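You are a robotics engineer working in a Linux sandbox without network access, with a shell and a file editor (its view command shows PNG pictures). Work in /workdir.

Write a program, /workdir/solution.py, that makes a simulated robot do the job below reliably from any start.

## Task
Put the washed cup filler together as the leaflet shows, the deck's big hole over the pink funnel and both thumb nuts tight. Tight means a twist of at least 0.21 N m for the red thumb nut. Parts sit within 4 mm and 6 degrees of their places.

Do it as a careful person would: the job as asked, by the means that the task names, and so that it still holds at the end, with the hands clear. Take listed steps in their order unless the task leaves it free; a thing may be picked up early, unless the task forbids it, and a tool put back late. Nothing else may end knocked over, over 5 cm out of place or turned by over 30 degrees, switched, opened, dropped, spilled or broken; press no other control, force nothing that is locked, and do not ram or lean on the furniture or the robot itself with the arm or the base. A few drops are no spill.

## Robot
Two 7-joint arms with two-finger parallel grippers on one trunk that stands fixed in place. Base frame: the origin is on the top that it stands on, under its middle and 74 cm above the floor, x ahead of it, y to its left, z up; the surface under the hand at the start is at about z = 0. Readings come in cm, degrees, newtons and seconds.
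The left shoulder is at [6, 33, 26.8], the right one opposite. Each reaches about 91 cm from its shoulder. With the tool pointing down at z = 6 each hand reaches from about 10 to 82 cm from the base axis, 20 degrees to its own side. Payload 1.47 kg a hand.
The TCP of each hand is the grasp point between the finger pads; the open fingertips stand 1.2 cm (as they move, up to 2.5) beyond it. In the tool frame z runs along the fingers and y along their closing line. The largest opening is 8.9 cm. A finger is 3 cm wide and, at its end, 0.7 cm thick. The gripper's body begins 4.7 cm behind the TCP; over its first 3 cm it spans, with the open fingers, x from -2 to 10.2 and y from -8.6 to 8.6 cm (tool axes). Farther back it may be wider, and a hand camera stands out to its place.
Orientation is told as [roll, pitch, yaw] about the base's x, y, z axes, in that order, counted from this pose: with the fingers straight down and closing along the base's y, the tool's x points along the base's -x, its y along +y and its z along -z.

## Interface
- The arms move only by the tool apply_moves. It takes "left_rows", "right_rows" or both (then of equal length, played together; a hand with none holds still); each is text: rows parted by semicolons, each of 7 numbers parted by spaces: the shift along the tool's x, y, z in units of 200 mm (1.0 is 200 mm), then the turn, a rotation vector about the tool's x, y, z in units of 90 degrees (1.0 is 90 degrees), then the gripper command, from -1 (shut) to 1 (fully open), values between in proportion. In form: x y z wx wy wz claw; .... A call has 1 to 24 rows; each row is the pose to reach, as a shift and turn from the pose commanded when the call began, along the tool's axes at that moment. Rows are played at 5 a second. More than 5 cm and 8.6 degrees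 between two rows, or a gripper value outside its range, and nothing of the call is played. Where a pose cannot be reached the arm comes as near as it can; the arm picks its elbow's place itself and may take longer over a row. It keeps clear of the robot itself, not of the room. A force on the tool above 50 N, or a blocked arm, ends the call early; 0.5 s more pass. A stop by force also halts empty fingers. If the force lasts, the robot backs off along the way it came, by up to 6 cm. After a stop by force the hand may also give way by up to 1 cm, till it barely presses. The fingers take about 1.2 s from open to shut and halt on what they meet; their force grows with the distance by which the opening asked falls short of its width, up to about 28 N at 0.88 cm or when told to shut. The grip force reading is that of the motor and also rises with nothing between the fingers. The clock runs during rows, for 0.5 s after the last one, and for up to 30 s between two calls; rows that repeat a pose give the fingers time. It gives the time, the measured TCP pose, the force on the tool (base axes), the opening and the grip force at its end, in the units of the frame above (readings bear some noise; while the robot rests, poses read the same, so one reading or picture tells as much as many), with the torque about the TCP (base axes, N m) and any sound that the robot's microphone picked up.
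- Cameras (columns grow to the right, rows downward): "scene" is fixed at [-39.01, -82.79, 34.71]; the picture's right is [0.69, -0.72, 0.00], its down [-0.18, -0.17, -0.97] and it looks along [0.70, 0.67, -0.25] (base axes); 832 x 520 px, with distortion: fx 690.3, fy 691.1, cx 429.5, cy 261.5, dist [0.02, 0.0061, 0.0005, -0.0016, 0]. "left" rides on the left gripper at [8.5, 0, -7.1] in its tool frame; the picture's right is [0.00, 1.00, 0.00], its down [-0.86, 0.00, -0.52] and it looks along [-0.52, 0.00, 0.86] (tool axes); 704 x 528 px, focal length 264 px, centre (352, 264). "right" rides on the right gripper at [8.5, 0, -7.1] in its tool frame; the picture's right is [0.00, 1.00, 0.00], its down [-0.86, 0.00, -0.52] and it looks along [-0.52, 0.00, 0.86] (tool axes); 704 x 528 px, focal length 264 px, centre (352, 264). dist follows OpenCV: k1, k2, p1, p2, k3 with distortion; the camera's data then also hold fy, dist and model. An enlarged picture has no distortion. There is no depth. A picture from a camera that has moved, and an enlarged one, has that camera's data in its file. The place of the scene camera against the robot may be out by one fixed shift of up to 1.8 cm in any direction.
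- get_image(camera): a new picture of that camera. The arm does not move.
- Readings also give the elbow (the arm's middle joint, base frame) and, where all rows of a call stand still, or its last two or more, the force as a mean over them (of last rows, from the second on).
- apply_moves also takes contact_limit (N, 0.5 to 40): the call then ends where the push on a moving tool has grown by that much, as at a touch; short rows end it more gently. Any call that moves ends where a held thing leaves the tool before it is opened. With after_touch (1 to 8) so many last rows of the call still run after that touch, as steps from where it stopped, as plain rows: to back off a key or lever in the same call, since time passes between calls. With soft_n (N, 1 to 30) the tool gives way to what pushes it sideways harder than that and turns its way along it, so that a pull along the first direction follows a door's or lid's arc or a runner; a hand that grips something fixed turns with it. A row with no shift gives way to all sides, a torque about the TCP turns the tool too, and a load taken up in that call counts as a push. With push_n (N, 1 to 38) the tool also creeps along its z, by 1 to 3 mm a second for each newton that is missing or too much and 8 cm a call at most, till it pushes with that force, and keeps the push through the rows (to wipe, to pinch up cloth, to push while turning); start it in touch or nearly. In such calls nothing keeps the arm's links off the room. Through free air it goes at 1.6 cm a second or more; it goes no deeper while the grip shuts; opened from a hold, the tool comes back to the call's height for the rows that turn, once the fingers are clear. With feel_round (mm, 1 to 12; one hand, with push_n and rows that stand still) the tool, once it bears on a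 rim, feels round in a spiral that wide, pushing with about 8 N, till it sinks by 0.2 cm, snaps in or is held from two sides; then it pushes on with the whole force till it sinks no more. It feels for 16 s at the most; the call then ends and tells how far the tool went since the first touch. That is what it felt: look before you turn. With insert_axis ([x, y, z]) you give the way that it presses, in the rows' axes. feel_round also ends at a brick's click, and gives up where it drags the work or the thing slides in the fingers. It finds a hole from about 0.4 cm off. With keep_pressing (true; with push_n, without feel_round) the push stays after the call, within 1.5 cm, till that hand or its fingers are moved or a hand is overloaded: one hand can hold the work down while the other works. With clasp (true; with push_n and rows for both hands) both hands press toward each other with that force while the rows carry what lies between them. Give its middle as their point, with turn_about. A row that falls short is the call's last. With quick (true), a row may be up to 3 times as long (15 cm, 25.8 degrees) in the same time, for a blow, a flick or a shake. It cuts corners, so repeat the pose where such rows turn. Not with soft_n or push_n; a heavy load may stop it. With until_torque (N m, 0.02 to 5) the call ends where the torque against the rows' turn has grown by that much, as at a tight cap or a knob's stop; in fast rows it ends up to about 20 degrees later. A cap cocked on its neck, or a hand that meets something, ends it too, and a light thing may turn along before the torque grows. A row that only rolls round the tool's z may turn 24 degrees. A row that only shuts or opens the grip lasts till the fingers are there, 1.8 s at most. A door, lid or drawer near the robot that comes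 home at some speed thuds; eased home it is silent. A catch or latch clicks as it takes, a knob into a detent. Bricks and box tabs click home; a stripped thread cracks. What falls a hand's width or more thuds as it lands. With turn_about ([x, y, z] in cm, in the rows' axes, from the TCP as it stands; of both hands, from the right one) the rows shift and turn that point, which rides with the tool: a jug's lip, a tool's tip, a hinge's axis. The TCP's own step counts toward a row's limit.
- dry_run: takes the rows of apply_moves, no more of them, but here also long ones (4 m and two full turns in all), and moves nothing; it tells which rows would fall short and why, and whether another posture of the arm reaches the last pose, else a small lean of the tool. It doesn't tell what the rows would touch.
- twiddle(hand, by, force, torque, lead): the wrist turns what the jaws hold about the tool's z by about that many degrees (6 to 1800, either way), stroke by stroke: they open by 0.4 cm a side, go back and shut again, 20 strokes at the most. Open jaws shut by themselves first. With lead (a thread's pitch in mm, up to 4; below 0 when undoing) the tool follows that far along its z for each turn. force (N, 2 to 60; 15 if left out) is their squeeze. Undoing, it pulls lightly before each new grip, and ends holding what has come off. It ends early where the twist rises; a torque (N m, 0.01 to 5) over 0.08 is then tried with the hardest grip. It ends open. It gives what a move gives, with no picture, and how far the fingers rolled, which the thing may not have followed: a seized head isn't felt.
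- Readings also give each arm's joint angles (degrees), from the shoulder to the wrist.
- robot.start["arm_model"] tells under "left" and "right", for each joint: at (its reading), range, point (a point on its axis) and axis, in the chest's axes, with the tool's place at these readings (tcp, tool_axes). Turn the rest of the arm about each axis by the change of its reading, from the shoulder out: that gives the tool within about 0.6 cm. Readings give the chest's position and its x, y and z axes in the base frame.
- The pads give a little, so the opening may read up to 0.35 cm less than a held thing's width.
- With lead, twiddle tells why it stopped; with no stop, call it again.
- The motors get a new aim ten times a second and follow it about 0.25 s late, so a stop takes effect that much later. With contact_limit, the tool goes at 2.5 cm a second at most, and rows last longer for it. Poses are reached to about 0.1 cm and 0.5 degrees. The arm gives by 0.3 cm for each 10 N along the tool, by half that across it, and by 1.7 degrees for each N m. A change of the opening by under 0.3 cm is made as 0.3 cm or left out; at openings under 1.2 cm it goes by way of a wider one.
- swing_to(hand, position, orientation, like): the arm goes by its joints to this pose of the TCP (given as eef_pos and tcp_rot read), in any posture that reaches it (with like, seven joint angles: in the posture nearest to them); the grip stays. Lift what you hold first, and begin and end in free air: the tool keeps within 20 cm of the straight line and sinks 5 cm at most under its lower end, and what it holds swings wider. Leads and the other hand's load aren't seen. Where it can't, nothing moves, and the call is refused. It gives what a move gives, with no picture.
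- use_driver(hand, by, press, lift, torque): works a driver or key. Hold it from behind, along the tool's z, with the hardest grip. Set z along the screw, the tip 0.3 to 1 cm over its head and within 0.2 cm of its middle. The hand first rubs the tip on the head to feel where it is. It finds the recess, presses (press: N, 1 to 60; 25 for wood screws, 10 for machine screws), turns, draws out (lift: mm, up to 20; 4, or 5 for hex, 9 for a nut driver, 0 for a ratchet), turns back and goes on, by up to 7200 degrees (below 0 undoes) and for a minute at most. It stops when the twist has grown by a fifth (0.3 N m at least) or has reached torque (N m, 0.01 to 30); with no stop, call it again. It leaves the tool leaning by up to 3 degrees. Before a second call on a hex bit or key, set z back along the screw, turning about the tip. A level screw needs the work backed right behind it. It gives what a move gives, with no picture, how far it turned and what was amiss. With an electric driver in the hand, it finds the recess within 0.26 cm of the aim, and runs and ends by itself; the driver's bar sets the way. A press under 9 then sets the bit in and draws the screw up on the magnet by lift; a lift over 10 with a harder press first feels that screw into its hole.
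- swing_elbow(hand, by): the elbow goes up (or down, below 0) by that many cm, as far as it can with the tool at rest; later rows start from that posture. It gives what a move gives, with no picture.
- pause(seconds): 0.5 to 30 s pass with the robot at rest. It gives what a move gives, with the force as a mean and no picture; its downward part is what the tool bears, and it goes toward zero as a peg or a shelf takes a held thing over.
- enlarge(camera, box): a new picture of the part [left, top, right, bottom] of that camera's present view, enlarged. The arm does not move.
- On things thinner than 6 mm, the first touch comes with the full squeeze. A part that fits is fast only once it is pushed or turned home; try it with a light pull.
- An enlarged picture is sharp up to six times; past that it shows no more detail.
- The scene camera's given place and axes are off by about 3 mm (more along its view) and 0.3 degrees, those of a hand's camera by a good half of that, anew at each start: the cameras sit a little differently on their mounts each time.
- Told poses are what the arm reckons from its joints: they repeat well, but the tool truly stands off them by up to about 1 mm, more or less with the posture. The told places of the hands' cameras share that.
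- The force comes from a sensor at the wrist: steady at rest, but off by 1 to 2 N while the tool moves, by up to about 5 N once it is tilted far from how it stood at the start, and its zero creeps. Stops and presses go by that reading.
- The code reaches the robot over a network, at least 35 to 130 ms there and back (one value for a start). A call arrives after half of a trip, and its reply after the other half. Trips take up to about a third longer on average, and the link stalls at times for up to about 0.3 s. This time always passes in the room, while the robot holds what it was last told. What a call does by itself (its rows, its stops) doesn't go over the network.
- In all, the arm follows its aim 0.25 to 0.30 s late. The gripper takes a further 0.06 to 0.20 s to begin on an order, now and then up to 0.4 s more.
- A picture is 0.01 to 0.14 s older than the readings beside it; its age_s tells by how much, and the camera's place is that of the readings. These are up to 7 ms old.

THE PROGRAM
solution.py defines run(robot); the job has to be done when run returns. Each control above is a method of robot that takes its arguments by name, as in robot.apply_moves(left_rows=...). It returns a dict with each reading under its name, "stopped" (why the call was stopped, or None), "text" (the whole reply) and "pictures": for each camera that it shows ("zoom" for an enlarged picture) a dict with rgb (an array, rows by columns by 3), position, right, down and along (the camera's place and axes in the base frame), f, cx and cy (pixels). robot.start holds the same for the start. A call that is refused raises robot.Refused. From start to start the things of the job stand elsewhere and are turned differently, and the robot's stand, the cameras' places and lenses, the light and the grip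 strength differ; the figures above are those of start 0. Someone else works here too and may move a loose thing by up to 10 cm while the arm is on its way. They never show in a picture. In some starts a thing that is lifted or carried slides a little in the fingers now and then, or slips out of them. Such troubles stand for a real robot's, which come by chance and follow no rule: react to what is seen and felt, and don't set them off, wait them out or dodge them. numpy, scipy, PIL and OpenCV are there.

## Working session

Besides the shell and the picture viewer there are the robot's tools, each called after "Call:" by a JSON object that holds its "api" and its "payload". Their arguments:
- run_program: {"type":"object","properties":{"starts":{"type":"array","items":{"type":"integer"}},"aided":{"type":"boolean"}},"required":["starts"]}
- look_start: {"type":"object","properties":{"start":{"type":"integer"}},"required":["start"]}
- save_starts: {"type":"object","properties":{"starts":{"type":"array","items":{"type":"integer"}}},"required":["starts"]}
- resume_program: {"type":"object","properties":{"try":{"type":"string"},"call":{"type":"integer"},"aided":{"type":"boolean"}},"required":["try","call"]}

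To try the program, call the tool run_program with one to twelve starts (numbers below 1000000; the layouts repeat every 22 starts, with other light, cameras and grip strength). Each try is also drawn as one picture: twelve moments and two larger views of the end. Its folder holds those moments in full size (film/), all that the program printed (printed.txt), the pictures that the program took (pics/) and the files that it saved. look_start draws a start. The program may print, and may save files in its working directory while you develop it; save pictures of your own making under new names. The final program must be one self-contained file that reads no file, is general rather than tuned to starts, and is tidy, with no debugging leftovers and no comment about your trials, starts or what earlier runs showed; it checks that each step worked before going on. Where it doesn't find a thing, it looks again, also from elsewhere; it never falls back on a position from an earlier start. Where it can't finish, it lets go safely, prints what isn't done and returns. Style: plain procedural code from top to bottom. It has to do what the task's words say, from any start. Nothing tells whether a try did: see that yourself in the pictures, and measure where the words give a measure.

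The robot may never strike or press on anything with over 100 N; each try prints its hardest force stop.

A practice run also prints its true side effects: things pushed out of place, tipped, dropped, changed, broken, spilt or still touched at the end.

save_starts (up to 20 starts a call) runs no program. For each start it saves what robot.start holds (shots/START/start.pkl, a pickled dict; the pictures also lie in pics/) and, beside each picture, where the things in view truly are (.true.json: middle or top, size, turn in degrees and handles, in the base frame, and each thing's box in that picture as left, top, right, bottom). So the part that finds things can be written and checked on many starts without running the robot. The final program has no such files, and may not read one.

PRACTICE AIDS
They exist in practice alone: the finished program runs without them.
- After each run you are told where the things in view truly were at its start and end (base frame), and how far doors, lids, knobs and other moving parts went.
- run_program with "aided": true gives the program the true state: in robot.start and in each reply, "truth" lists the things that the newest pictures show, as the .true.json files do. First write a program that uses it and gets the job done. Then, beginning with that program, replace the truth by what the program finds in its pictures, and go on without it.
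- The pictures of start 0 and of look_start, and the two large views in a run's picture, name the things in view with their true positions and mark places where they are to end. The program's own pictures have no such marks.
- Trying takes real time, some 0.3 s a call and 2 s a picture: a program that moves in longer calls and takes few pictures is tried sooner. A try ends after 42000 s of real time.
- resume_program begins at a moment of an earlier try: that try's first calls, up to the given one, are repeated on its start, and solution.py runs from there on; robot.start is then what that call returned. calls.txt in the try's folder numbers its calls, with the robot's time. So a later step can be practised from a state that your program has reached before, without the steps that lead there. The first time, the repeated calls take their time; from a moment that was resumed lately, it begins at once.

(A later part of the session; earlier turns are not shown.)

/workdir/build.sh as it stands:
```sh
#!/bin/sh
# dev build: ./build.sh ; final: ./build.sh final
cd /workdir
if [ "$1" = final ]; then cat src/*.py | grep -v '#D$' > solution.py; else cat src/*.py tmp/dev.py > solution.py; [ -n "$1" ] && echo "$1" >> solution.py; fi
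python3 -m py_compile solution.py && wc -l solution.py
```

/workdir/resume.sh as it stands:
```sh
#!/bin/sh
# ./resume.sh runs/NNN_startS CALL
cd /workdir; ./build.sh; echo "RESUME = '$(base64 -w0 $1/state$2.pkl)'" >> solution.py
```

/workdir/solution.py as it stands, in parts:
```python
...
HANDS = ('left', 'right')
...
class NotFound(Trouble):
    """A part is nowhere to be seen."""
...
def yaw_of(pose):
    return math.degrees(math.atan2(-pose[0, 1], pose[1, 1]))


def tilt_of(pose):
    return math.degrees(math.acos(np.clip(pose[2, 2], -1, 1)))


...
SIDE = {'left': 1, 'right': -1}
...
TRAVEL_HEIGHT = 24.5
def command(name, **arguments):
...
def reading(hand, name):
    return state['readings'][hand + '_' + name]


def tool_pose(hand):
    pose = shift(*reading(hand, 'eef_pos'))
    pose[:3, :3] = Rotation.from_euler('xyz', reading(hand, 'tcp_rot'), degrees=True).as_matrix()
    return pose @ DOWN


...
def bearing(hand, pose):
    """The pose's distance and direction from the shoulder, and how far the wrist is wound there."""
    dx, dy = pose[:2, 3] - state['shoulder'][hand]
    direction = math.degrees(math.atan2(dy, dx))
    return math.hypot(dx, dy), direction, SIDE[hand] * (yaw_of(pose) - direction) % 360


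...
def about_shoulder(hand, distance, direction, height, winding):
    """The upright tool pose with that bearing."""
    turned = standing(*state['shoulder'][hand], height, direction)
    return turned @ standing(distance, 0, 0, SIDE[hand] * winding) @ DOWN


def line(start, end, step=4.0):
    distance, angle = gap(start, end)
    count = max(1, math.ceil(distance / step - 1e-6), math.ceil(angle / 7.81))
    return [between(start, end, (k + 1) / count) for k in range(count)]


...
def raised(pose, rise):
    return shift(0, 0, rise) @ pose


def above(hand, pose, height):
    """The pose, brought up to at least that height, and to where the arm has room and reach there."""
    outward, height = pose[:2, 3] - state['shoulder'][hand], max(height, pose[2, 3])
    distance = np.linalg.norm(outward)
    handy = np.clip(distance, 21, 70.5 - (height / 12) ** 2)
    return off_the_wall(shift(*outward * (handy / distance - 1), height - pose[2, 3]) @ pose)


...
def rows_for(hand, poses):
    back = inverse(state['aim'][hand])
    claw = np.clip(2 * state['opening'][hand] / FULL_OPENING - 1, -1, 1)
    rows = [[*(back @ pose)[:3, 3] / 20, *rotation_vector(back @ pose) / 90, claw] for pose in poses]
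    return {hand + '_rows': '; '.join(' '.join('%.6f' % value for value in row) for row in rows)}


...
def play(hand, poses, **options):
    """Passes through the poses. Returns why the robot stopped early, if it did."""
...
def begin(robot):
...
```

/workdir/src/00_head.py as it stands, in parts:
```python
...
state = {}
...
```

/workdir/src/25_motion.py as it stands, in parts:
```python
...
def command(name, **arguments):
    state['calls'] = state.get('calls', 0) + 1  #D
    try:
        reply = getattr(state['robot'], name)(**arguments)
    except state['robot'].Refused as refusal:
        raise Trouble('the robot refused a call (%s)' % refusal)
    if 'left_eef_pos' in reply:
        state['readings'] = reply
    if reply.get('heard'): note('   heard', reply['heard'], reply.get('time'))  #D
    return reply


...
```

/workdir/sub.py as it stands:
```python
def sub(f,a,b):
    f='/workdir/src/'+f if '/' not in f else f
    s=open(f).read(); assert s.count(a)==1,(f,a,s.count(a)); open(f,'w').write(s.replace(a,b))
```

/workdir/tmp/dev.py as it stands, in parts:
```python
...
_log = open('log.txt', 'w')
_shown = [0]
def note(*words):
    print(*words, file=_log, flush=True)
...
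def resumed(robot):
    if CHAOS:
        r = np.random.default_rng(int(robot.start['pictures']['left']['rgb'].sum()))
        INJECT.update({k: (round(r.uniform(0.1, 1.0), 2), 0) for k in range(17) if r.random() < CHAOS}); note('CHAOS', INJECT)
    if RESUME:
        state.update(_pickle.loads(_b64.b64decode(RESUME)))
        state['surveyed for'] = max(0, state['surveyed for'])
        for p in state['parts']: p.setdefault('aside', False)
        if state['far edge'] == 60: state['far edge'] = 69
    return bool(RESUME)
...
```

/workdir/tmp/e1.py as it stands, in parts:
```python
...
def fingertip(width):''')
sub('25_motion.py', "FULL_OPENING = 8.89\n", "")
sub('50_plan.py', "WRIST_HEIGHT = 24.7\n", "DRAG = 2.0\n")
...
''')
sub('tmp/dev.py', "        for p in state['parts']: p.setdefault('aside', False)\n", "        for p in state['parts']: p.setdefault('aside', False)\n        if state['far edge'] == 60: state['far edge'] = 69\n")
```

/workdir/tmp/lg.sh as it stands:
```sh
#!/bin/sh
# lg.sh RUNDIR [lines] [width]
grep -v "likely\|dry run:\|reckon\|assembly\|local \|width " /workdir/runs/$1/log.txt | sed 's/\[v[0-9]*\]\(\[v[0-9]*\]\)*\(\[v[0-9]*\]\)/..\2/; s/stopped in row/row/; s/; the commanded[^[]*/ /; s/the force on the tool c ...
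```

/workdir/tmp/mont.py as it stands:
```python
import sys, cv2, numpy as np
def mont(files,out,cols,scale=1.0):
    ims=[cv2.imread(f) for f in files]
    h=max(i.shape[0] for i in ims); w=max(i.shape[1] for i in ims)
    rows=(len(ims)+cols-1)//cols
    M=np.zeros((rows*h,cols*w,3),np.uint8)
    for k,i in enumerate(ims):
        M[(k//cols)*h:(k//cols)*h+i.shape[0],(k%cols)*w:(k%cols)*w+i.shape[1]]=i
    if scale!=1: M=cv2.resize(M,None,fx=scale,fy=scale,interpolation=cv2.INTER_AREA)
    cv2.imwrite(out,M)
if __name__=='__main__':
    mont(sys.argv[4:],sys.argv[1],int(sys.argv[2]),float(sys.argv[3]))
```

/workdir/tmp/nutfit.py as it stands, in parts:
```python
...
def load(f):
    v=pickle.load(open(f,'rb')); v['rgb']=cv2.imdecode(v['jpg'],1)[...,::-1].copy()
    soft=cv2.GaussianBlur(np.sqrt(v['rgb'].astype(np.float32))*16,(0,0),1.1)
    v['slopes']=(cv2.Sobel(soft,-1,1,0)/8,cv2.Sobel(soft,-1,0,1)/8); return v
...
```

```bash
cd /workdir && awk '/^== 6/{f=1} f' runs/032_start33/log.txt | cut -c1-190 | head -14; echo; grep -h "^calibrated" runs/03[0-2]*/log.txt runs/027*/log.txt | awk '{print $2, $NF}' | tr '\n' ';'; echo; echo ==== 31; sh tmp/lg.sh 032_start31 40 170 | grep -v "   way\|stray.*fit 0.[0-4]" | head -26; echo ==== 50;  sh tmp/lg.sh 032_start50 60 170 | grep -v "   way\|stray.*fit 0.[0-4]\|spots" | uniq | head -26
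```

```text
== 6 tube time 291 calls 221
   reckon 0.27 0.27
grasp right cost 5.7 lean 0 pick [ 22.  -4. 216.] 180 put [ 35.  35. 215.] 180 yaw 180 j3 -6.3
calibrated right [-0.22 -0.01 -0.11 -0.36  0.35 -0.43] [ 28.55 -12.75] 1.41 score 0.23
[v83][v84][v85]TROUBLE the frame is not where it was seen
== 6 tube time 314 calls 232
[v86]   frame [ 31.1 -17.    0. ] likely 0.39 fit 0.12
[v87]   frame [ 39.9 -11.2  -0. ] likely 0.31 fit 0.11
[v88]   frame [ 45.5 -22.7   0. ] likely 0.27 fit 0.11
[v89]   frame [ 30.7 -12.7  -0. ] likely 0.48 fit 0.16
[v90]   frame [ 39.2 -13.5  -0. ] likely 0.36 fit 0.11
[v91]   frame [ 41.9 -23.5   0. ] likely 0.32 fit 0.14
[v92]   frame [ 30.2 -24.9  -0. ] likely 0.28 fit 0.09
[v93]   frame [ 29.7 -13.6  -0. ] likely 0.48 fit 0.81

left 0.78;right 0.84;left 0.78;right 0.84;left 0.78;right 0.79;left 0.78;right 0.84;left 0.73;right 0.70;left 0.76;right 0.79;left 0.79;right 0.79;left 0.78;left 0.79;right 0.23;right 0.28;right 0.31;right 0.24;right 0.30;right 0.30;right 0.28;right 0.30;right 0.27;right 0.35;left 0.78;right 0.84;left 0.78;right 0.81;left 0.78;right 0.79;left 0.80;right 0.70;left 0.78;right 0.82;left 0.77;right 0.77;left 0.75;right 0.84;
==== 31
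CHAOS {0: (0.39, 0), 1: (0.46, 0), 2: (0.84, 0), 5: (0.15, 0), 6: (0.14, 0), 7: (0.34, 0), 8: (0.72, 0), 11: (0.87, 0), 12: (0.5, 0), 15: (0.28, 0), 16: (0.98, 0)}
== 0 funnel time 0 calls 0
grasp left cost 2.0 lean -10 pick [ 43. -13.  83.] 170 put [ 49. -70.  80.] 170 yaw 10 j3 -15.0
calibrated left [ 0.1   0.21  0.2  -0.02  0.06 -0.08] [ 27.82 -12.94] 0.01 score 0.78
..[v41]   before grasp [47.41 23.8   0.  ] moved [0.05 0.  ] fit 0.97
   heard thud 92.5
INJECTED (0.39, 0) [36.77, -1.63, 21.35]
TROUBLE injected drop
== 0 funnel time 98 calls 79
..[v49]   stray funnel [42.8  11.36  1.96] tilt 80.4 fit 0.75 False
   spots [array([48., 32.,  0.]), array([57., 23.,  0.]), array([55., 42.,  0.]), array([12., -4.,  0.])]
grasp left cost 10.4 lean -45 pick [ 38. -30. 178.] 145 put [ 43.  -2. 130.] 135 yaw 340 j3 2.4
..[v51]   recheck funnel [42.8 11.4] fit 0.76
[v52]   before grasp [42.87 11.49  1.96] moved [0.05 0.12] fit 0.66
..[v55]   in hand [ 0.34  0.09 -0.4 ] [-0.1 -0.4  0.1] fit 0.66 5.28
   stopped: row 10 (left hand): touch [0.7, -0.3, 0.0] [48.25, 31.65, 5.32]
   set down [47.99 31.97  0.08] 0.5 [0.7, -0.3, 0.0]
   stopped: out of reach [0.5, 0.1, -0.3] [48.24, 31.62, 15.37]
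   stopped: out of reach [0.6, -0.2, -0.4] [48.1, 31.59, 16.06]
   stopped: out of reach [0.3, -0.4, -0.4] [48.1, 31.56, 16.27]
TROUBLE the left arm did not get where it was sent (out of reach)
   stopped: out of reach [0.5, -0.1, -0.5] [48.08, 31.59, 16.33]
   stopped: out of reach [0.7, 0.0, -0.6] [47.91, 31.52, 16.95]
   stopped: out of reach [0.7, 0.2, -0.6] [47.93, 31.53, 17.15]
TROUBLE the left arm did not get where it was sent (out of reach)
   stopped: out of reach [0.6, -0.1, -0.6] [47.84, 31.58, 17.24]
==== 50
CHAOS {0: (0.98, 0), 3: (0.81, 0), 4: (0.97, 0), 5: (0.13, 0), 7: (0.81, 0), 10: (0.9, 0), 12: (0.2, 0), 13: (0.79, 0), 14: (0.14, 0), 15: (0.86, 0)}
== 0 funnel time 0 calls 0
grasp left cost 10.9 lean 10 pick [ 51. -33. 113.] 170 put [ 68. -76. 106.] 170 yaw 30 j3 30.1
calibrated left [ 0.    0.04  0.26 -0.01 -0.31  0.35] [ 27.72 -32.97] -0.35 score 0.78
..[v21]   before grasp [48.71  4.71  0.  ] moved [0.06 0.  ] fit 0.98
   heard thud 80.4
INJECTED (0.98, 0) [22.03, -30.02, 27.85]
TROUBLE injected drop
== 0 funnel time 85 calls 78
..[v25]   stray funnel [ 23.4  -27.51   2.43] tilt 72.6 fit 0.60 False
..[v29]   stray funnel [ 23.01 -27.91   2.15] tilt 74.4 fit 0.61 False
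..[v49]   stray funnel [ 23.56 -27.51   2.58] tilt 74.0 fit 0.70 False
no way for funnel cost 49.3
no way for funnel cost 51.1
no way for funnel cost inf
no way for funnel cost 51.3
no way for funnel cost 49.3
no way for funnel cost 48.5
no way for funnel cost 49.3
no way for funnel cost 51.1
no way for funnel cost inf
TROUBLE no way was found to take the funnel
== 0 funnel time 148 calls 112
..[v57]   stray funnel [ 23.41 -27.54   2.26] tilt 74.1 fit 0.58 False
   stray funnel [ 23.45 -27.51   2.26] tilt 74.1 fit 0.56 False
..[v65]   stray funnel [ 23.04 -27.9    2.22] tilt 73.6 fit 0.59 False
```

```bash
cd /workdir/runs && python3 ../tmp/mont.py ../tmp/m.png 3 0.62 032_start33/v083.jpg 032_start33/v084.jpg 032_start33/v085.jpg 032_start31/v052.jpg 032_start31/v055.jpg 032_start50/v046.jpg; grep -n "^calibrated" 032_start33/log.txt | cut -c1-120 | head -12; python3 - <<'EOF'
import pickle,glob,re
fs=sorted(glob.glob('032_start31/state*.pkl'),key=lambda f:int(re.findall(r'state(\d+)',f)[0])); print(fs)
EOF
tail -48 032_start31/calls.txt | head -12
```

```text
22:calibrated left [ 0.11  0.07 -0.22 -0.04 -0.14  0.18] [ 29.22 -12.92] 0.12 score 0.79
121:calibrated right [-0.22 -0.01 -0.11 -0.36  0.35 -0.43] [ 28.55 -12.75] 1.41 score 0.23
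133:calibrated right [ 0.11 -0.33 -0.25 -0.75 -0.49 -0.68] [ 28.5  -12.56] 1.89 score 0.28
138:calibrated right [-0.29  0.11  0.   -0.09  0.43 -0.93] [ 28.59 -12.79] 2.51 score 0.31
143:calibrated right [-0.03  0.07 -0.54 -0.39 -0.1  -0.23] [ 28.78 -12.62] 1.17 score 0.24
148:calibrated right [-0.14  0.31 -0.16  0.25  0.19 -0.97] [ 28.66 -12.68] 2.34 score 0.30
153:calibrated right [-0.4  -0.07 -0.04 -0.38  0.59 -0.77] [ 28.56 -12.79] 2.32 score 0.30
158:calibrated right [ 0.06  0.28 -0.18  0.16 -0.15 -0.82] [ 28.67 -12.68] 2.26 score 0.28
163:calibrated right [-0.28  0.08 -0.1  -0.17  0.42 -0.78] [ 28.58 -12.77] 2.36 score 0.30
168:calibrated right [-0.18  0.27 -0.02  0.11  0.24 -0.91] [ 28.66 -12.79] 2.46 score 0.27
173:calibrated right [ 0.12  0.3  -0.23  0.2  -0.3  -0.96] [ 28.67 -12.64] 2.01 score 0.35
['032_start31/state0.pkl', '032_start31/state79.pkl']
104 141.8 s apply_moves
105 143.4 s apply_moves
106 144.6 s apply_moves
107 149.0 s apply_moves
108 149.0 s enlarge
109 151.7 s apply_moves
110 154.3 s apply_moves
111 155.5 s apply_moves
112 157.3 s apply_moves
113 158.5 s apply_moves
114 159.3 s apply_moves
115 160.8 s pause
```

View /workdir/tmp/m.png

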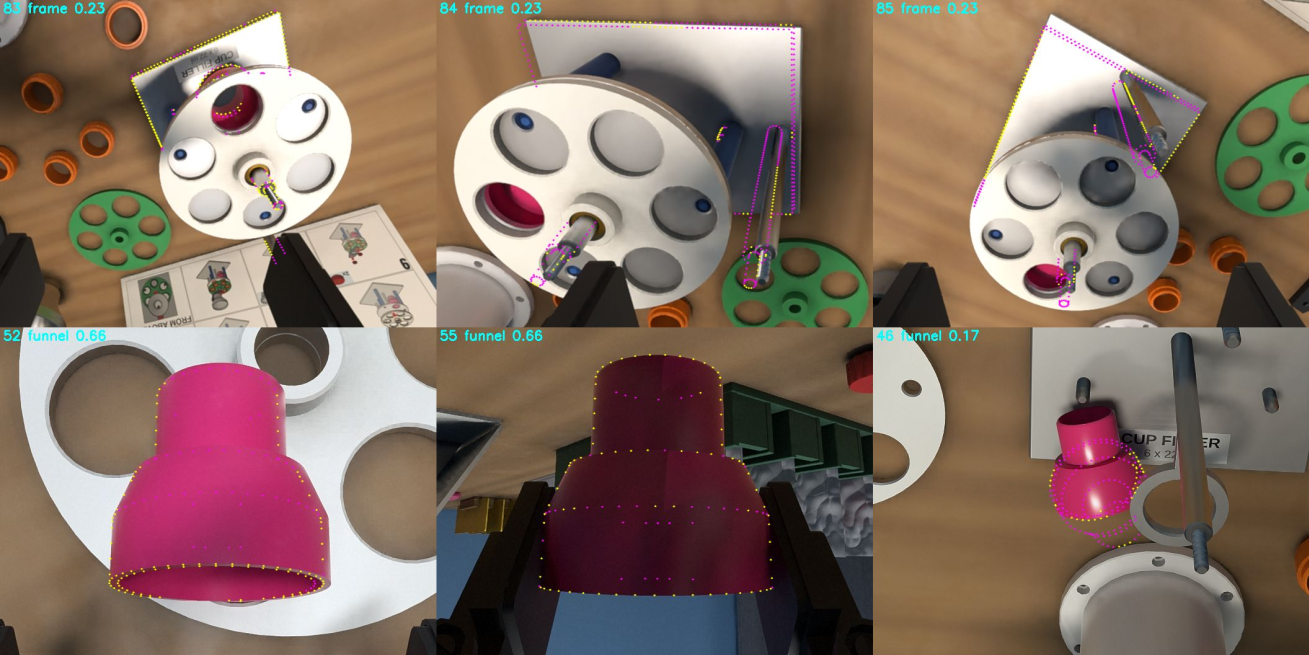

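```bash
cd /workdir && ./resume.sh runs/032_start31 79 && cat >> solution.py <<'EOF'
def run(robot):
    begin(robot)
    h='left'; state['aim'][h]=tool_pose(h); state['opening'][h]=6.05; state['load']=None
    print(reading(h,'eef_pos'),reading(h,'tcp_rot'),reading(h,'joint angles'),reading(h,'elbow'), state['far edge'])
    start=state['aim'][h]; top=above(h,raised(start,6),TRAVEL_HEIGHT); print(np.round(top[:3,3],1), np.round(start[:3,2],2), np.round(start[:3,0],2))
    print(command('dry_run',**rows_for(h,line(start,top)))['text'][:700])
    r=command('apply_moves',**rows_for(h,line(start,top))); print(r['text'][:900])
EOF
```

```text
1834 solution.py
```

Call:
{"api": "resume_program", "payload": {"try": "032_start31", "call": 111}}

```text
start 31: the program ran to its end; ended at 157 s after 2 calls; force stops 0; side effects: none; picture: runs/033_start31/film.png
truly, at the start (base frame, cm): filler frame middle [29.4, -13.0, 9.9], turned -90.0 degrees; filler funnel middle [47.4, 23.7, 2.6], turned -70.0 degrees; filler leg middle [19.7, 24.9, 7.2], turned -83.0 degrees; filler leg middle [24.0, 25.5, 7.2], turned -83.0 degrees; filler leg middle [28.4, 26.0, 7.2], turned -83.0 degrees; filler deck middle [20.7, 8.6, 1.3], turned -28.0 degrees; cup wheel middle [43.0, 9.0, 1.1], turned -78.0 degrees; portion tube middle [11.2, -22.5, 1.4], turned -105.0 degrees; portion tube middle [19.1, -30.6, 1.4], turned -104.0 degrees; portion tube middle [26.6, -27.8, 1.4], turned -100.0 degrees; portion tube middle [25.4, -34.7, 1.4], turned -90.0 degrees; portion tube middle [27.3, -42.6, 1.4], turned -89.0 degrees; cover wheel middle [41.0, -32.6, 1.0], turned -65.0 degrees; hopper bridge middle [22.7, -52.5, 0.5], turned -89.0 degrees; filler hopper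 middle [45.3, -50.2, 4.9], turned -82.0 degrees; red thumb nut middle [39.1, 21.5, 0.8], turned 95.0 degrees
truly, at the end (base frame, cm): filler frame middle [29.4, -13.0, 9.9], turned -90.0 degrees; filler funnel middle [47.0, 31.8, 2.6], turned 176.0 degrees; filler leg middle [24.0, 25.5, 7.2], turned -83.0 degrees; filler leg middle [28.4, 26.0, 7.2], turned -83.0 degrees; filler deck middle [20.7, 8.6, 1.3], turned -28.0 degrees; cup wheel middle [43.0, 9.0, 1.1], turned -78.0 degrees; portion tube middle [11.2, -22.5, 1.4], turned -105.0 degrees; portion tube middle [19.1, -30.6, 1.4], turned -104.0 degrees; portion tube middle [14.8, -44.4, 1.4], turned -73.0 degrees; portion tube middle [26.6, -27.8, 1.4], turned -100.0 degrees; portion tube middle [25.4, -34.7, 1.4], turned -90.0 degrees; portion tube middle [27.3, -42.6, 1.4], turned -89.0 degrees; cover wheel middle [41.0, -32.6, 1.0], turned -65.0 degrees; hopper bridge middle [22.7, -52.5, 0.5], turned -89.0 degrees; filler hopper middle [45.3, -50.2, 4.9], turned -82.0 degrees; red thumb nut middle [39.1, 21.5, 0.8], turned 95.0 degrees
[36.75, -1.57, 27.35] [0.0, -10.1, 33.0] [27.6, -3.9, 24.7, 114.1, -9.0, 68.8, -91.5] [7.41, 29.8, 56.4] 70.0
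[36.8 -1.6 33.4] [ 0.15  0.1  -0.98] [-0.83 -0.54 -0.18]
left hand would fall short: row 2 (row 2: joint 5, 6 at its end (1 is at the shoulder); short by 2.4 cm and 0.0 degrees; another posture of the arm reaches the last pose)
time: 157.4
left_eef_pos: [47.42, 30.42, 7.18]
left_tcp_rot: [0.3, -44.4, 127.9]
left_force: [0.3, 0.1, -0.6]
left_wrist_torque: [0.11, 0.1, 0.02]
left_grip_width: 6.08
left_grip_force: 0.1
left_joint angles: [41.2, 77.3, -59.8, 63.8, -155.9, -91.2, 120.5]
left_elbow: [30.91, 17.19, 30.61]
left hand out of reach, approached as far as the arm can: row 2 (row 2: joint 5, 6 at its end (1 is at the shoulder); short by 2.4 cm and 0.0 degrees)
right_eef_pos: [27.15, -54.2, 37.93]
right_tcp_rot: [-0.2, -0.1, 132.9]
right_force: [0.2, 0.0, 0.4]
right_wrist_torque: [0.02, 0.01, 0.0]
right_grip_width: 8.89
right_grip_force: 0.1
right_joint angles: [-48.5, -33.4, 2.2, 122.1, 1.4, 91.3, 0.5]
right_elbow: [-1.62, -24.09, 54.19]
left joints allow a turn about the tool's z of: [300.0, -60.0]
the left wrist leant on something, up to 59 N
chest position: [-0.01, -0.01, 26.8]
chest axes: [[1.0, 0.0, 0.0],
```

```bash
cd /workdir && PYTHONPATH=. python3 - <<'EOF'
from sub import sub
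sub('tmp/dev.py', "        if state['far edge'] == 60", "        if 'left_eef_pos' in robot.start: state['readings'] = robot.start\n        if state['far edge'] == 60")
sub('25_motion.py', "    if reply.get('heard'):", "    if 'leant' in reply.get('text', ''): note('   LEANT', [l for l in reply['text'].split('\\n') if 'leant' in l], state['calls'])  #D\n    if name == 'apply_moves': _joints.write('%d %s\\n' % (state['calls'], [(reply[h + '_eef_pos'], reply[h + '_tcp_rot'], reply[h + '_joint angles']) for h in HANDS if h + '_rows' in arguments])); _joints.flush()  #D\n    if reply.get('heard'):")
sub('tmp/dev.py', "_shown = [0]", "_joints = open('joints.txt', 'w')\n_shown = [0]")
EOF
./resume.sh runs/032_start31 79 && cat >> solution.py <<'EOF'
_bu = bring_up
def bring_up(h):
    if tilt_of(state['aim'][h]) < 150:
        start=state['aim'][h]; top=above(h,raised(start,6),TRAVEL_HEIGHT); note(np.round(top[:3,3],1), np.round(start[:3,2],2), np.round(start[:3,0],2))
        note(command('dry_run',**rows_for(h,line(start,top)))['text'][:700])
        try: _bu(h)
        except Trouble as t: note(state['readings']['text'][:600])
        state['step'] = 99; raise NotFound('end')
    _bu(h)
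def withdraw(): pass
def recover(): pass
EOF
```

```text
1838 solution.py
```

Call:
{"api": "resume_program", "payload": {"try": "032_start31", "call": 79}}

```text
start 31: the program ran to its end; ended at 157 s after 34 calls; force stops 0; side effects: none; picture: runs/034_start31/film.png
truly, at the start (base frame, cm): filler frame middle [29.4, -13.0, 9.9], turned -90.0 degrees; filler funnel middle [47.4, 23.7, 2.6], turned -70.0 degrees; filler leg middle [19.7, 24.9, 7.2], turned -83.0 degrees; filler leg middle [24.0, 25.5, 7.2], turned -83.0 degrees; filler leg middle [28.4, 26.0, 7.2], turned -83.0 degrees; filler deck middle [20.7, 8.6, 1.3], turned -28.0 degrees; cup wheel middle [43.0, 9.0, 1.1], turned -78.0 degrees; portion tube middle [11.2, -22.5, 1.4], turned -105.0 degrees; portion tube middle [19.1, -30.6, 1.4], turned -104.0 degrees; portion tube middle [26.6, -27.8, 1.4], turned -100.0 degrees; portion tube middle [25.4, -34.7, 1.4], turned -90.0 degrees; portion tube middle [27.3, -42.6, 1.4], turned -89.0 degrees; cover wheel middle [41.0, -32.6, 1.0], turned -65.0 degrees; hopper bridge middle [22.7, -52.5, 0.5], turned -89.0 degrees; filler hopper middle [45.3, -50.2, 4.9], turned -82.0 degrees; red thumb nut middle [39.1, 21.5, 0.8], turned 95.0 degrees
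truly, at the end (base frame, cm): filler frame middle [29.4, -13.0, 9.9], turned -90.0 degrees; filler funnel middle [48.0, 32.0, 2.6], turned 170.0 degrees; filler leg middle [19.7, 24.9, 7.2], turned -83.0 degrees; filler leg middle [24.0, 25.5, 7.2], turned -83.0 degrees; filler leg middle [28.4, 26.0, 7.2], turned -83.0 degrees; filler deck middle [20.7, 8.6, 1.3], turned -28.0 degrees; cup wheel middle [43.0, 9.0, 1.1], turned -78.0 degrees; portion tube middle [11.2, -22.5, 1.4], turned -105.0 degrees; portion tube middle [19.1, -30.6, 1.4], turned -104.0 degrees; portion tube middle [14.8, -44.4, 1.4], turned -73.0 degrees; portion tube middle [26.6, -27.8, 1.4], turned -100.0 degrees; portion tube middle [25.4, -34.7, 1.4], turned -90.0 degrees; portion tube middle [27.3, -42.6, 1.4], turned -89.0 degrees; cover wheel middle [41.0, -32.6, 1.0], turned -65.0 degrees; hopper bridge middle [22.7, -52.5, 0.5], turned -89.0 degrees; filler hopper middle [45.3, -50.2, 4.9], turned -82.0 degrees
Step 100: end.
```

```bash
cd /workdir && tail -14 runs/034_start31/log.txt | cut -c1-400; tail -17 runs/034_start31/joints.txt; python3 -c "
import pickle,glob
s=pickle.load(open(sorted(glob.glob('shots/*/start.pkl'))[0],'rb')); print(s['arm_model']['left'])"
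```

```text
   spots [array([48., 32.,  0.]), array([57., 23.,  0.]), array([55., 42.,  0.]), array([12., -5.,  0.])]
   dry run: [[57.0, 55.0, 87.0], [57.0, 55.0, 87.0], [76.0, 57.0, 169.0], [76.0, 57.0, 169.0]] 13 right hand would fall short: row 4, 5, 6, 7, 8 (row 4: the arm would meet the robot's body; short by 4.6 cm and 54.0 degrees; another posture of the arm reaches
   dry run: [[57.0, 55.0, 87.0], [57.0, 55.0, 87.0]] 6 right hand would fall short: row 4, 5, 6 (row 4: the arm would meet the robot's body; short by 4.6 cm and 54.0 degrees; another posture of the arm reaches the l
grasp left cost 10.5 lean -45 pick [ 38. -30. 178.] 145 put [ 43.  -2. 130.] 135 yaw 340 j3 2.2
[v8][v9]   recheck funnel [42.8 11.4] fit 0.74
[v10]   before grasp [42.93 11.52  1.96] moved [0.09 0.25] fit 0.66
   width 5.28 27.9 [-0.7, 0.8, 0.6]
   way 7 8 8 6 6 5 5 5 5 5 5 5 5 5 5 5 5
[v11][v12][v13]   in hand [ 0.37 -0.06 -0.45] [-1.2 -0.6  1.2] fit 0.66 5.28
   stopped: stopped in row 10 (left hand): the force on the tool changed by as much as was asked; the commanded  [0.6, 0.0, 0.3] [48.26, 31.71, 5.34]
   set down [48.02 32.02  0.09] 0.7 [0.6, 0.0, 0.3]
[48.2 31.7 24.5] [-0.42  0.57 -0.71] [ 0.45 -0.55 -0.7 ]
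every row is in reach
TROUBLE end
85 [([39.97, -4.59, 42.06], [0.1, 0.0, -142.2], [-11.1, -6.3, 47.0, 89.8, 4.6, 94.5, -1.8])]
88 [([27.28, -54.22, 37.97], [0.1, 0.1, 133.0], [-48.8, -33.3, 2.7, 122.0, 1.4, 91.1, 0.5])]
90 [([37.43, 8.13, 41.87], [0.1, 0.1, 131.6], [-15.3, -18.5, 42.4, 98.4, 12.5, 95.2, -21.7])]
92 [([27.21, 54.27, 37.97], [-0.2, -0.1, -145.0], [-48.0, -33.1, 2.1, 121.9, 0.9, 91.3, -11.2])]
95 [([27.28, -54.22, 37.97], [0.1, 0.1, 133.1], [-48.8, -33.3, 2.7, 122.0, 1.3, 91.2, 0.4])]
97 [([36.0, 15.71, 24.43], [-0.1, 35.3, 147.7], [5.2, -55.9, 27.0, 166.5, 43.8, 36.1, -33.3])]
100 [([36.12, 15.64, 7.82], [0.1, 35.8, 147.8], [-22.2, -23.0, 68.3, 162.2, 129.8, 13.7, -108.4])]
102 [([36.68, 15.35, 7.0], [0.0, 35.2, 147.9], [-30.1, -21.1, 75.0, 160.1, 132.3, 13.7, -111.9])]
103 [([38.67, 14.27, 3.73], [0.0, 35.2, 147.8], [-58.1, -25.6, 101.4, 155.2, 138.8, 20.8, -116.2])]
104 [([38.64, 14.27, 3.7], [0.0, 35.4, 148.3], [-57.7, -26.1, 101.4, 155.3, 139.5, 20.9, -116.0])]
105 [([38.61, 14.22, 6.15], [0.0, 35.4, 148.3], [-47.1, -19.6, 89.9, 155.1, 136.0, 14.1, -116.6])]
106 [([38.63, 14.27, 10.81], [0.0, 35.4, 148.2], [-10.8, -16.9, 55.6, 157.4, 116.8, 5.1, -99.3])]
107 [([48.59, 31.41, 9.79], [0.1, -45.1, 127.8], [-13.0, 35.4, 34.9, 100.9, -38.6, 95.0, -15.1])]
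109 [([48.28, 31.7, 6.03], [-2.0, -45.0, 128.9], [-12.2, 38.1, 33.3, 103.5, -41.0, 90.2, -11.7])]
110 [([48.26, 31.71, 5.34], [-2.0, -45.0, 128.9], [-12.0, 38.8, 32.9, 103.6, -41.3, 89.5, -11.3])]
111 [([48.25, 31.7, 5.34], [-2.0, -45.0, 129.4], [-12.0, 38.9, 32.9, 103.4, -41.1, 89.6, -11.1])]
113 [([48.16, 31.63, 24.58], [-2.1, -44.7, 129.4], [-12.4, 21.4, 35.5, 94.5, -33.2, 108.5, -24.8])]
{'at': [32.49, -7.99, 8.16, 108.85, 1.18, 79.05, -139.63], 'range': [[-175.0, 175.0], [-116.0, 118.0], [-175.0, 175.0], [-3.0, 181.0], [-175.0, 175.0], [-95.0, 178.0], [-175.0, 175.0]], 'point': [[6.0, 33.0, 0.0], [6.0, 33.0, 0.0], [2.57, 35.19, 29.02], [6.51, 31.79, 29.74], [33.15, 8.95, 30.85], [33.15, 8.95, 30.85], [38.94, 4.02, 21.15]], 'axis': [[0.0, 0.0, -1.0], [0.5371, 0.8435, 0.0], [0.1172, -0.0746, -0.9903], [0.6503, 0.7594, 0.0197], [-0.7482, 0.6357, 0.1898], [0.6474, 0.7621, -0.0006], [0.0003, 0.0005, 1.0]], 'slides': [False, False, False, False, False, False, False], 'tcp': [38.94, 4.02, 6.17], 'tool_axes': [[-1.0, -0.0005, 0.0003], [-0.0005, 1.0, -0.0005], [-0.0003, -0.0005, -1.0]]}
```

```bash
cd /workdir && ./resume.sh runs/032_start31 79 && cat >> solution.py <<'EOF'
def run(robot):
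    begin(robot)
    h='left'; state['aim'][h]=tool_pose(h); state['opening'][h]=6.05; state['load']=None
    def tell(w): print(w,reading(h,'eef_pos'),reading(h,'tcp_rot'),reading(h,'joint angles'),state['readings']['time'],state['readings'].get('stopped'))
    tell('start')
    start=state['aim'][h]
    play(h,line(start,raised(start,9)));tell('up')
    d,a,w=bearing(h,state['aim'][h])
    print(play(h,line(state['aim'][h],about_shoulder(h,d,a,24.5,w),1.5)));tell('upright')
    print(play(h,line(state['aim'][h],about_shoulder(h,38,a,32,w))));tell('high')
    goal=about_shoulder(h,38,a,36,w)
    try:
        r=command('swing_to',hand=h,position=list(map(float,goal[:3,3])),orientation=[0,0,yaw_of(goal)],like=[-SIDE[h]*a,0,0,110,0,85,w-180]);tell('swung');print(r['text'][-300:])
    except Trouble as t: print(t)
EOF
cat > tmp/j6.py <<'EOF'
import math,numpy as np
def j6(r,z,phi):
    p=math.radians(phi)
    wr=r-24.7*math.sin(p)-7.6*math.cos(p); wz=z+24.7*math.cos(p)-7.6*math.sin(p)-26.8
    d=math.hypot(wr,wz); a,b=29.77,35.1
    c=np.clip((b*b+d*d-a*a)/(2*b*d),-1,1)
    fore=math.degrees(math.atan2(wz,wr)-math.acos(c))-12.75
    return round(90+fore-phi)
print(j6(43.9,33,0),j6(45,40,0),j6(30,38,0))
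for z in (3,12,24):
  for phi in (0,18,26,36,45,54): print(z,phi,[j6(r,z,phi) for r in (15,20,25,30,35,40,45,50,55,60,70)])
EOF
python3 tmp/j6.py
```

```text
1838 solution.py
79 91 91
3 0 [44, 26, 22, 22, 24, 27, 30, 35, 40, 45, 64]
3 18 [-28, 11, -7, -8, -6, -3, 1, 5, 10, 15, 28]
3 26 [-84, -25, -30, -26, -23, -18, -14, -9, -4, 1, 13]
3 36 [-134, -98, -70, -55, -47, -40, -34, -28, -22, -17, -4]
3 45 [-148, -126, -102, -83, -70, -60, -52, -45, -39, -32, -19]
3 54 [-156, -140, -122, -105, -90, -79, -70, -62, -54, -47, -34]
12 0 [76, 58, 49, 44, 43, 43, 45, 48, 51, 56, 74]
12 18 [118, 66, 37, 24, 19, 17, 18, 20, 23, 26, 37]
12 26 [174, 111, 35, 14, 6, 4, 5, 6, 9, 13, 23]
12 36 [195, 174, 51, -3, -13, -15, -14, -11, -8, -4, 5]
12 45 [-173, -104, -19, -30, -35, -35, -32, -29, -25, -20, -10]
12 54 [-176, -144, -93, -71, -63, -57, -52, -47, -42, -36, -25]
24 0 [91, 81, 74, 69, 66, 64, 65, 66, 69, 74, 97]
24 18 [91, 76, 63, 53, 46, 42, 41, 40, 42, 44, 54]
24 26 [93, 75, 59, 46, 37, 32, 29, 28, 29, 31, 39]
24 36 [99, 79, 56, 37, 25, 17, 14, 12, 13, 14, 21]
24 45 [108, 89, 60, 31, 12, 3, -2, -3, -3, -1, 5]
24 54 [120, 114, 91, 26, -3, -15, -19, -20, -19, -17, -10]
```

Call:
{"api": "resume_program", "payload": {"try": "032_start31", "call": 111}}

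```text
start 31: the program ran to its end; ended at 165 s after 4 calls; force stops 0; side effects: none; picture: runs/035_start31/film.png
truly, at the start (base frame, cm): filler frame middle [29.4, -13.0, 9.9], turned -90.0 degrees; filler funnel middle [47.4, 23.7, 2.6], turned -70.0 degrees; filler leg middle [19.7, 24.9, 7.2], turned -83.0 degrees; filler leg middle [24.0, 25.5, 7.2], turned -83.0 degrees; filler leg middle [28.4, 26.0, 7.2], turned -83.0 degrees; filler deck middle [20.7, 8.6, 1.3], turned -28.0 degrees; cup wheel middle [43.0, 9.0, 1.1], turned -78.0 degrees; portion tube middle [11.2, -22.5, 1.4], turned -105.0 degrees; portion tube middle [19.1, -30.6, 1.4], turned -104.0 degrees; portion tube middle [26.6, -27.8, 1.4], turned -100.0 degrees; portion tube middle [25.4, -34.7, 1.4], turned -90.0 degrees; portion tube middle [27.3, -42.6, 1.4], turned -89.0 degrees; cover wheel middle [41.0, -32.6, 1.0], turned -65.0 degrees; hopper bridge middle [22.7, -52.5, 0.5], turned -89.0 degrees; filler hopper middle [45.3, -50.2, 4.9], turned -82.0 degrees; red thumb nut middle [39.1, 21.5, 0.8], turned 95.0 degrees
truly, at the end (base frame, cm): filler frame middle [29.4, -13.0, 9.9], turned -90.0 degrees; filler funnel middle [48.0, 32.0, 2.6], turned 171.0 degrees; filler leg middle [19.7, 24.9, 7.2], turned -83.0 degrees; filler leg middle [24.0, 25.5, 7.2], turned -83.0 degrees; filler leg middle [28.4, 26.0, 7.2], turned -83.0 degrees; filler deck middle [20.7, 8.6, 1.3], turned -28.0 degrees; cup wheel middle [43.0, 9.0, 1.1], turned -78.0 degrees; portion tube middle [11.2, -22.5, 1.4], turned -105.0 degrees; portion tube middle [19.1, -30.6, 1.4], turned -104.0 degrees; portion tube middle [14.8, -44.4, 1.4], turned -73.0 degrees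; portion tube middle [26.6, -27.8, 1.4], turned -100.0 degrees; portion tube middle [25.4, -34.7, 1.4], turned -90.0 degrees; portion tube middle [27.3, -42.6, 1.4], turned -89.0 degrees; cover wheel middle [41.0, -32.6, 1.0], turned -65.0 degrees; hopper bridge middle [22.7, -52.5, 0.5], turned -89.0 degrees; filler hopper middle [45.3, -50.2, 4.9], turned -82.0 degrees
start [48.26, 31.67, 5.33] [-0.3, -44.4, 127.9] [39.5, 81.2, -62.3, 60.9, -152.6, -90.8, 119.1] 155.5 None
up [48.25, 31.59, 14.33] [-0.4, -44.3, 127.9] [38.1, 68.0, -55.2, 62.5, -166.2, -94.5, 120.7] 156.7 None
None
upright [48.19, 31.59, 24.55] [-0.1, -0.2, 127.8] [41.7, 29.1, -58.5, 89.8, -154.9, -75.4, 107.9] 158.8 None
None
high [43.89, 31.73, 32.05] [-0.2, 0.2, 127.7] [51.3, 18.2, -64.5, 89.9, -163.4, -82.2, 113.4] 160.0 None
swung [43.93, 31.78, 36.01] [-0.3, 0.3, 127.8] [3.1, -19.1, -1.0, 114.6, -0.3, 84.1, -50.1] 165.0 None
 [0.3, 0.2, 0.3]
right_wrist_torque: [0.0, 0.03, -0.01]
right_grip_width: 8.89
right_grip_force: 0.1
right_joint angles: [-48.5, -33.3, 2.2, 122.1, 1.4, 91.3, 0.5]
right_elbow: [-1.62, -24.09, 54.19]
chest position: [-0.01, -0.01, 26.8]
chest axes: [[1.0, 0.0, 0.0], [0.0, 1.0, 0.0], [0.0, 0.0, 1.0]]
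```

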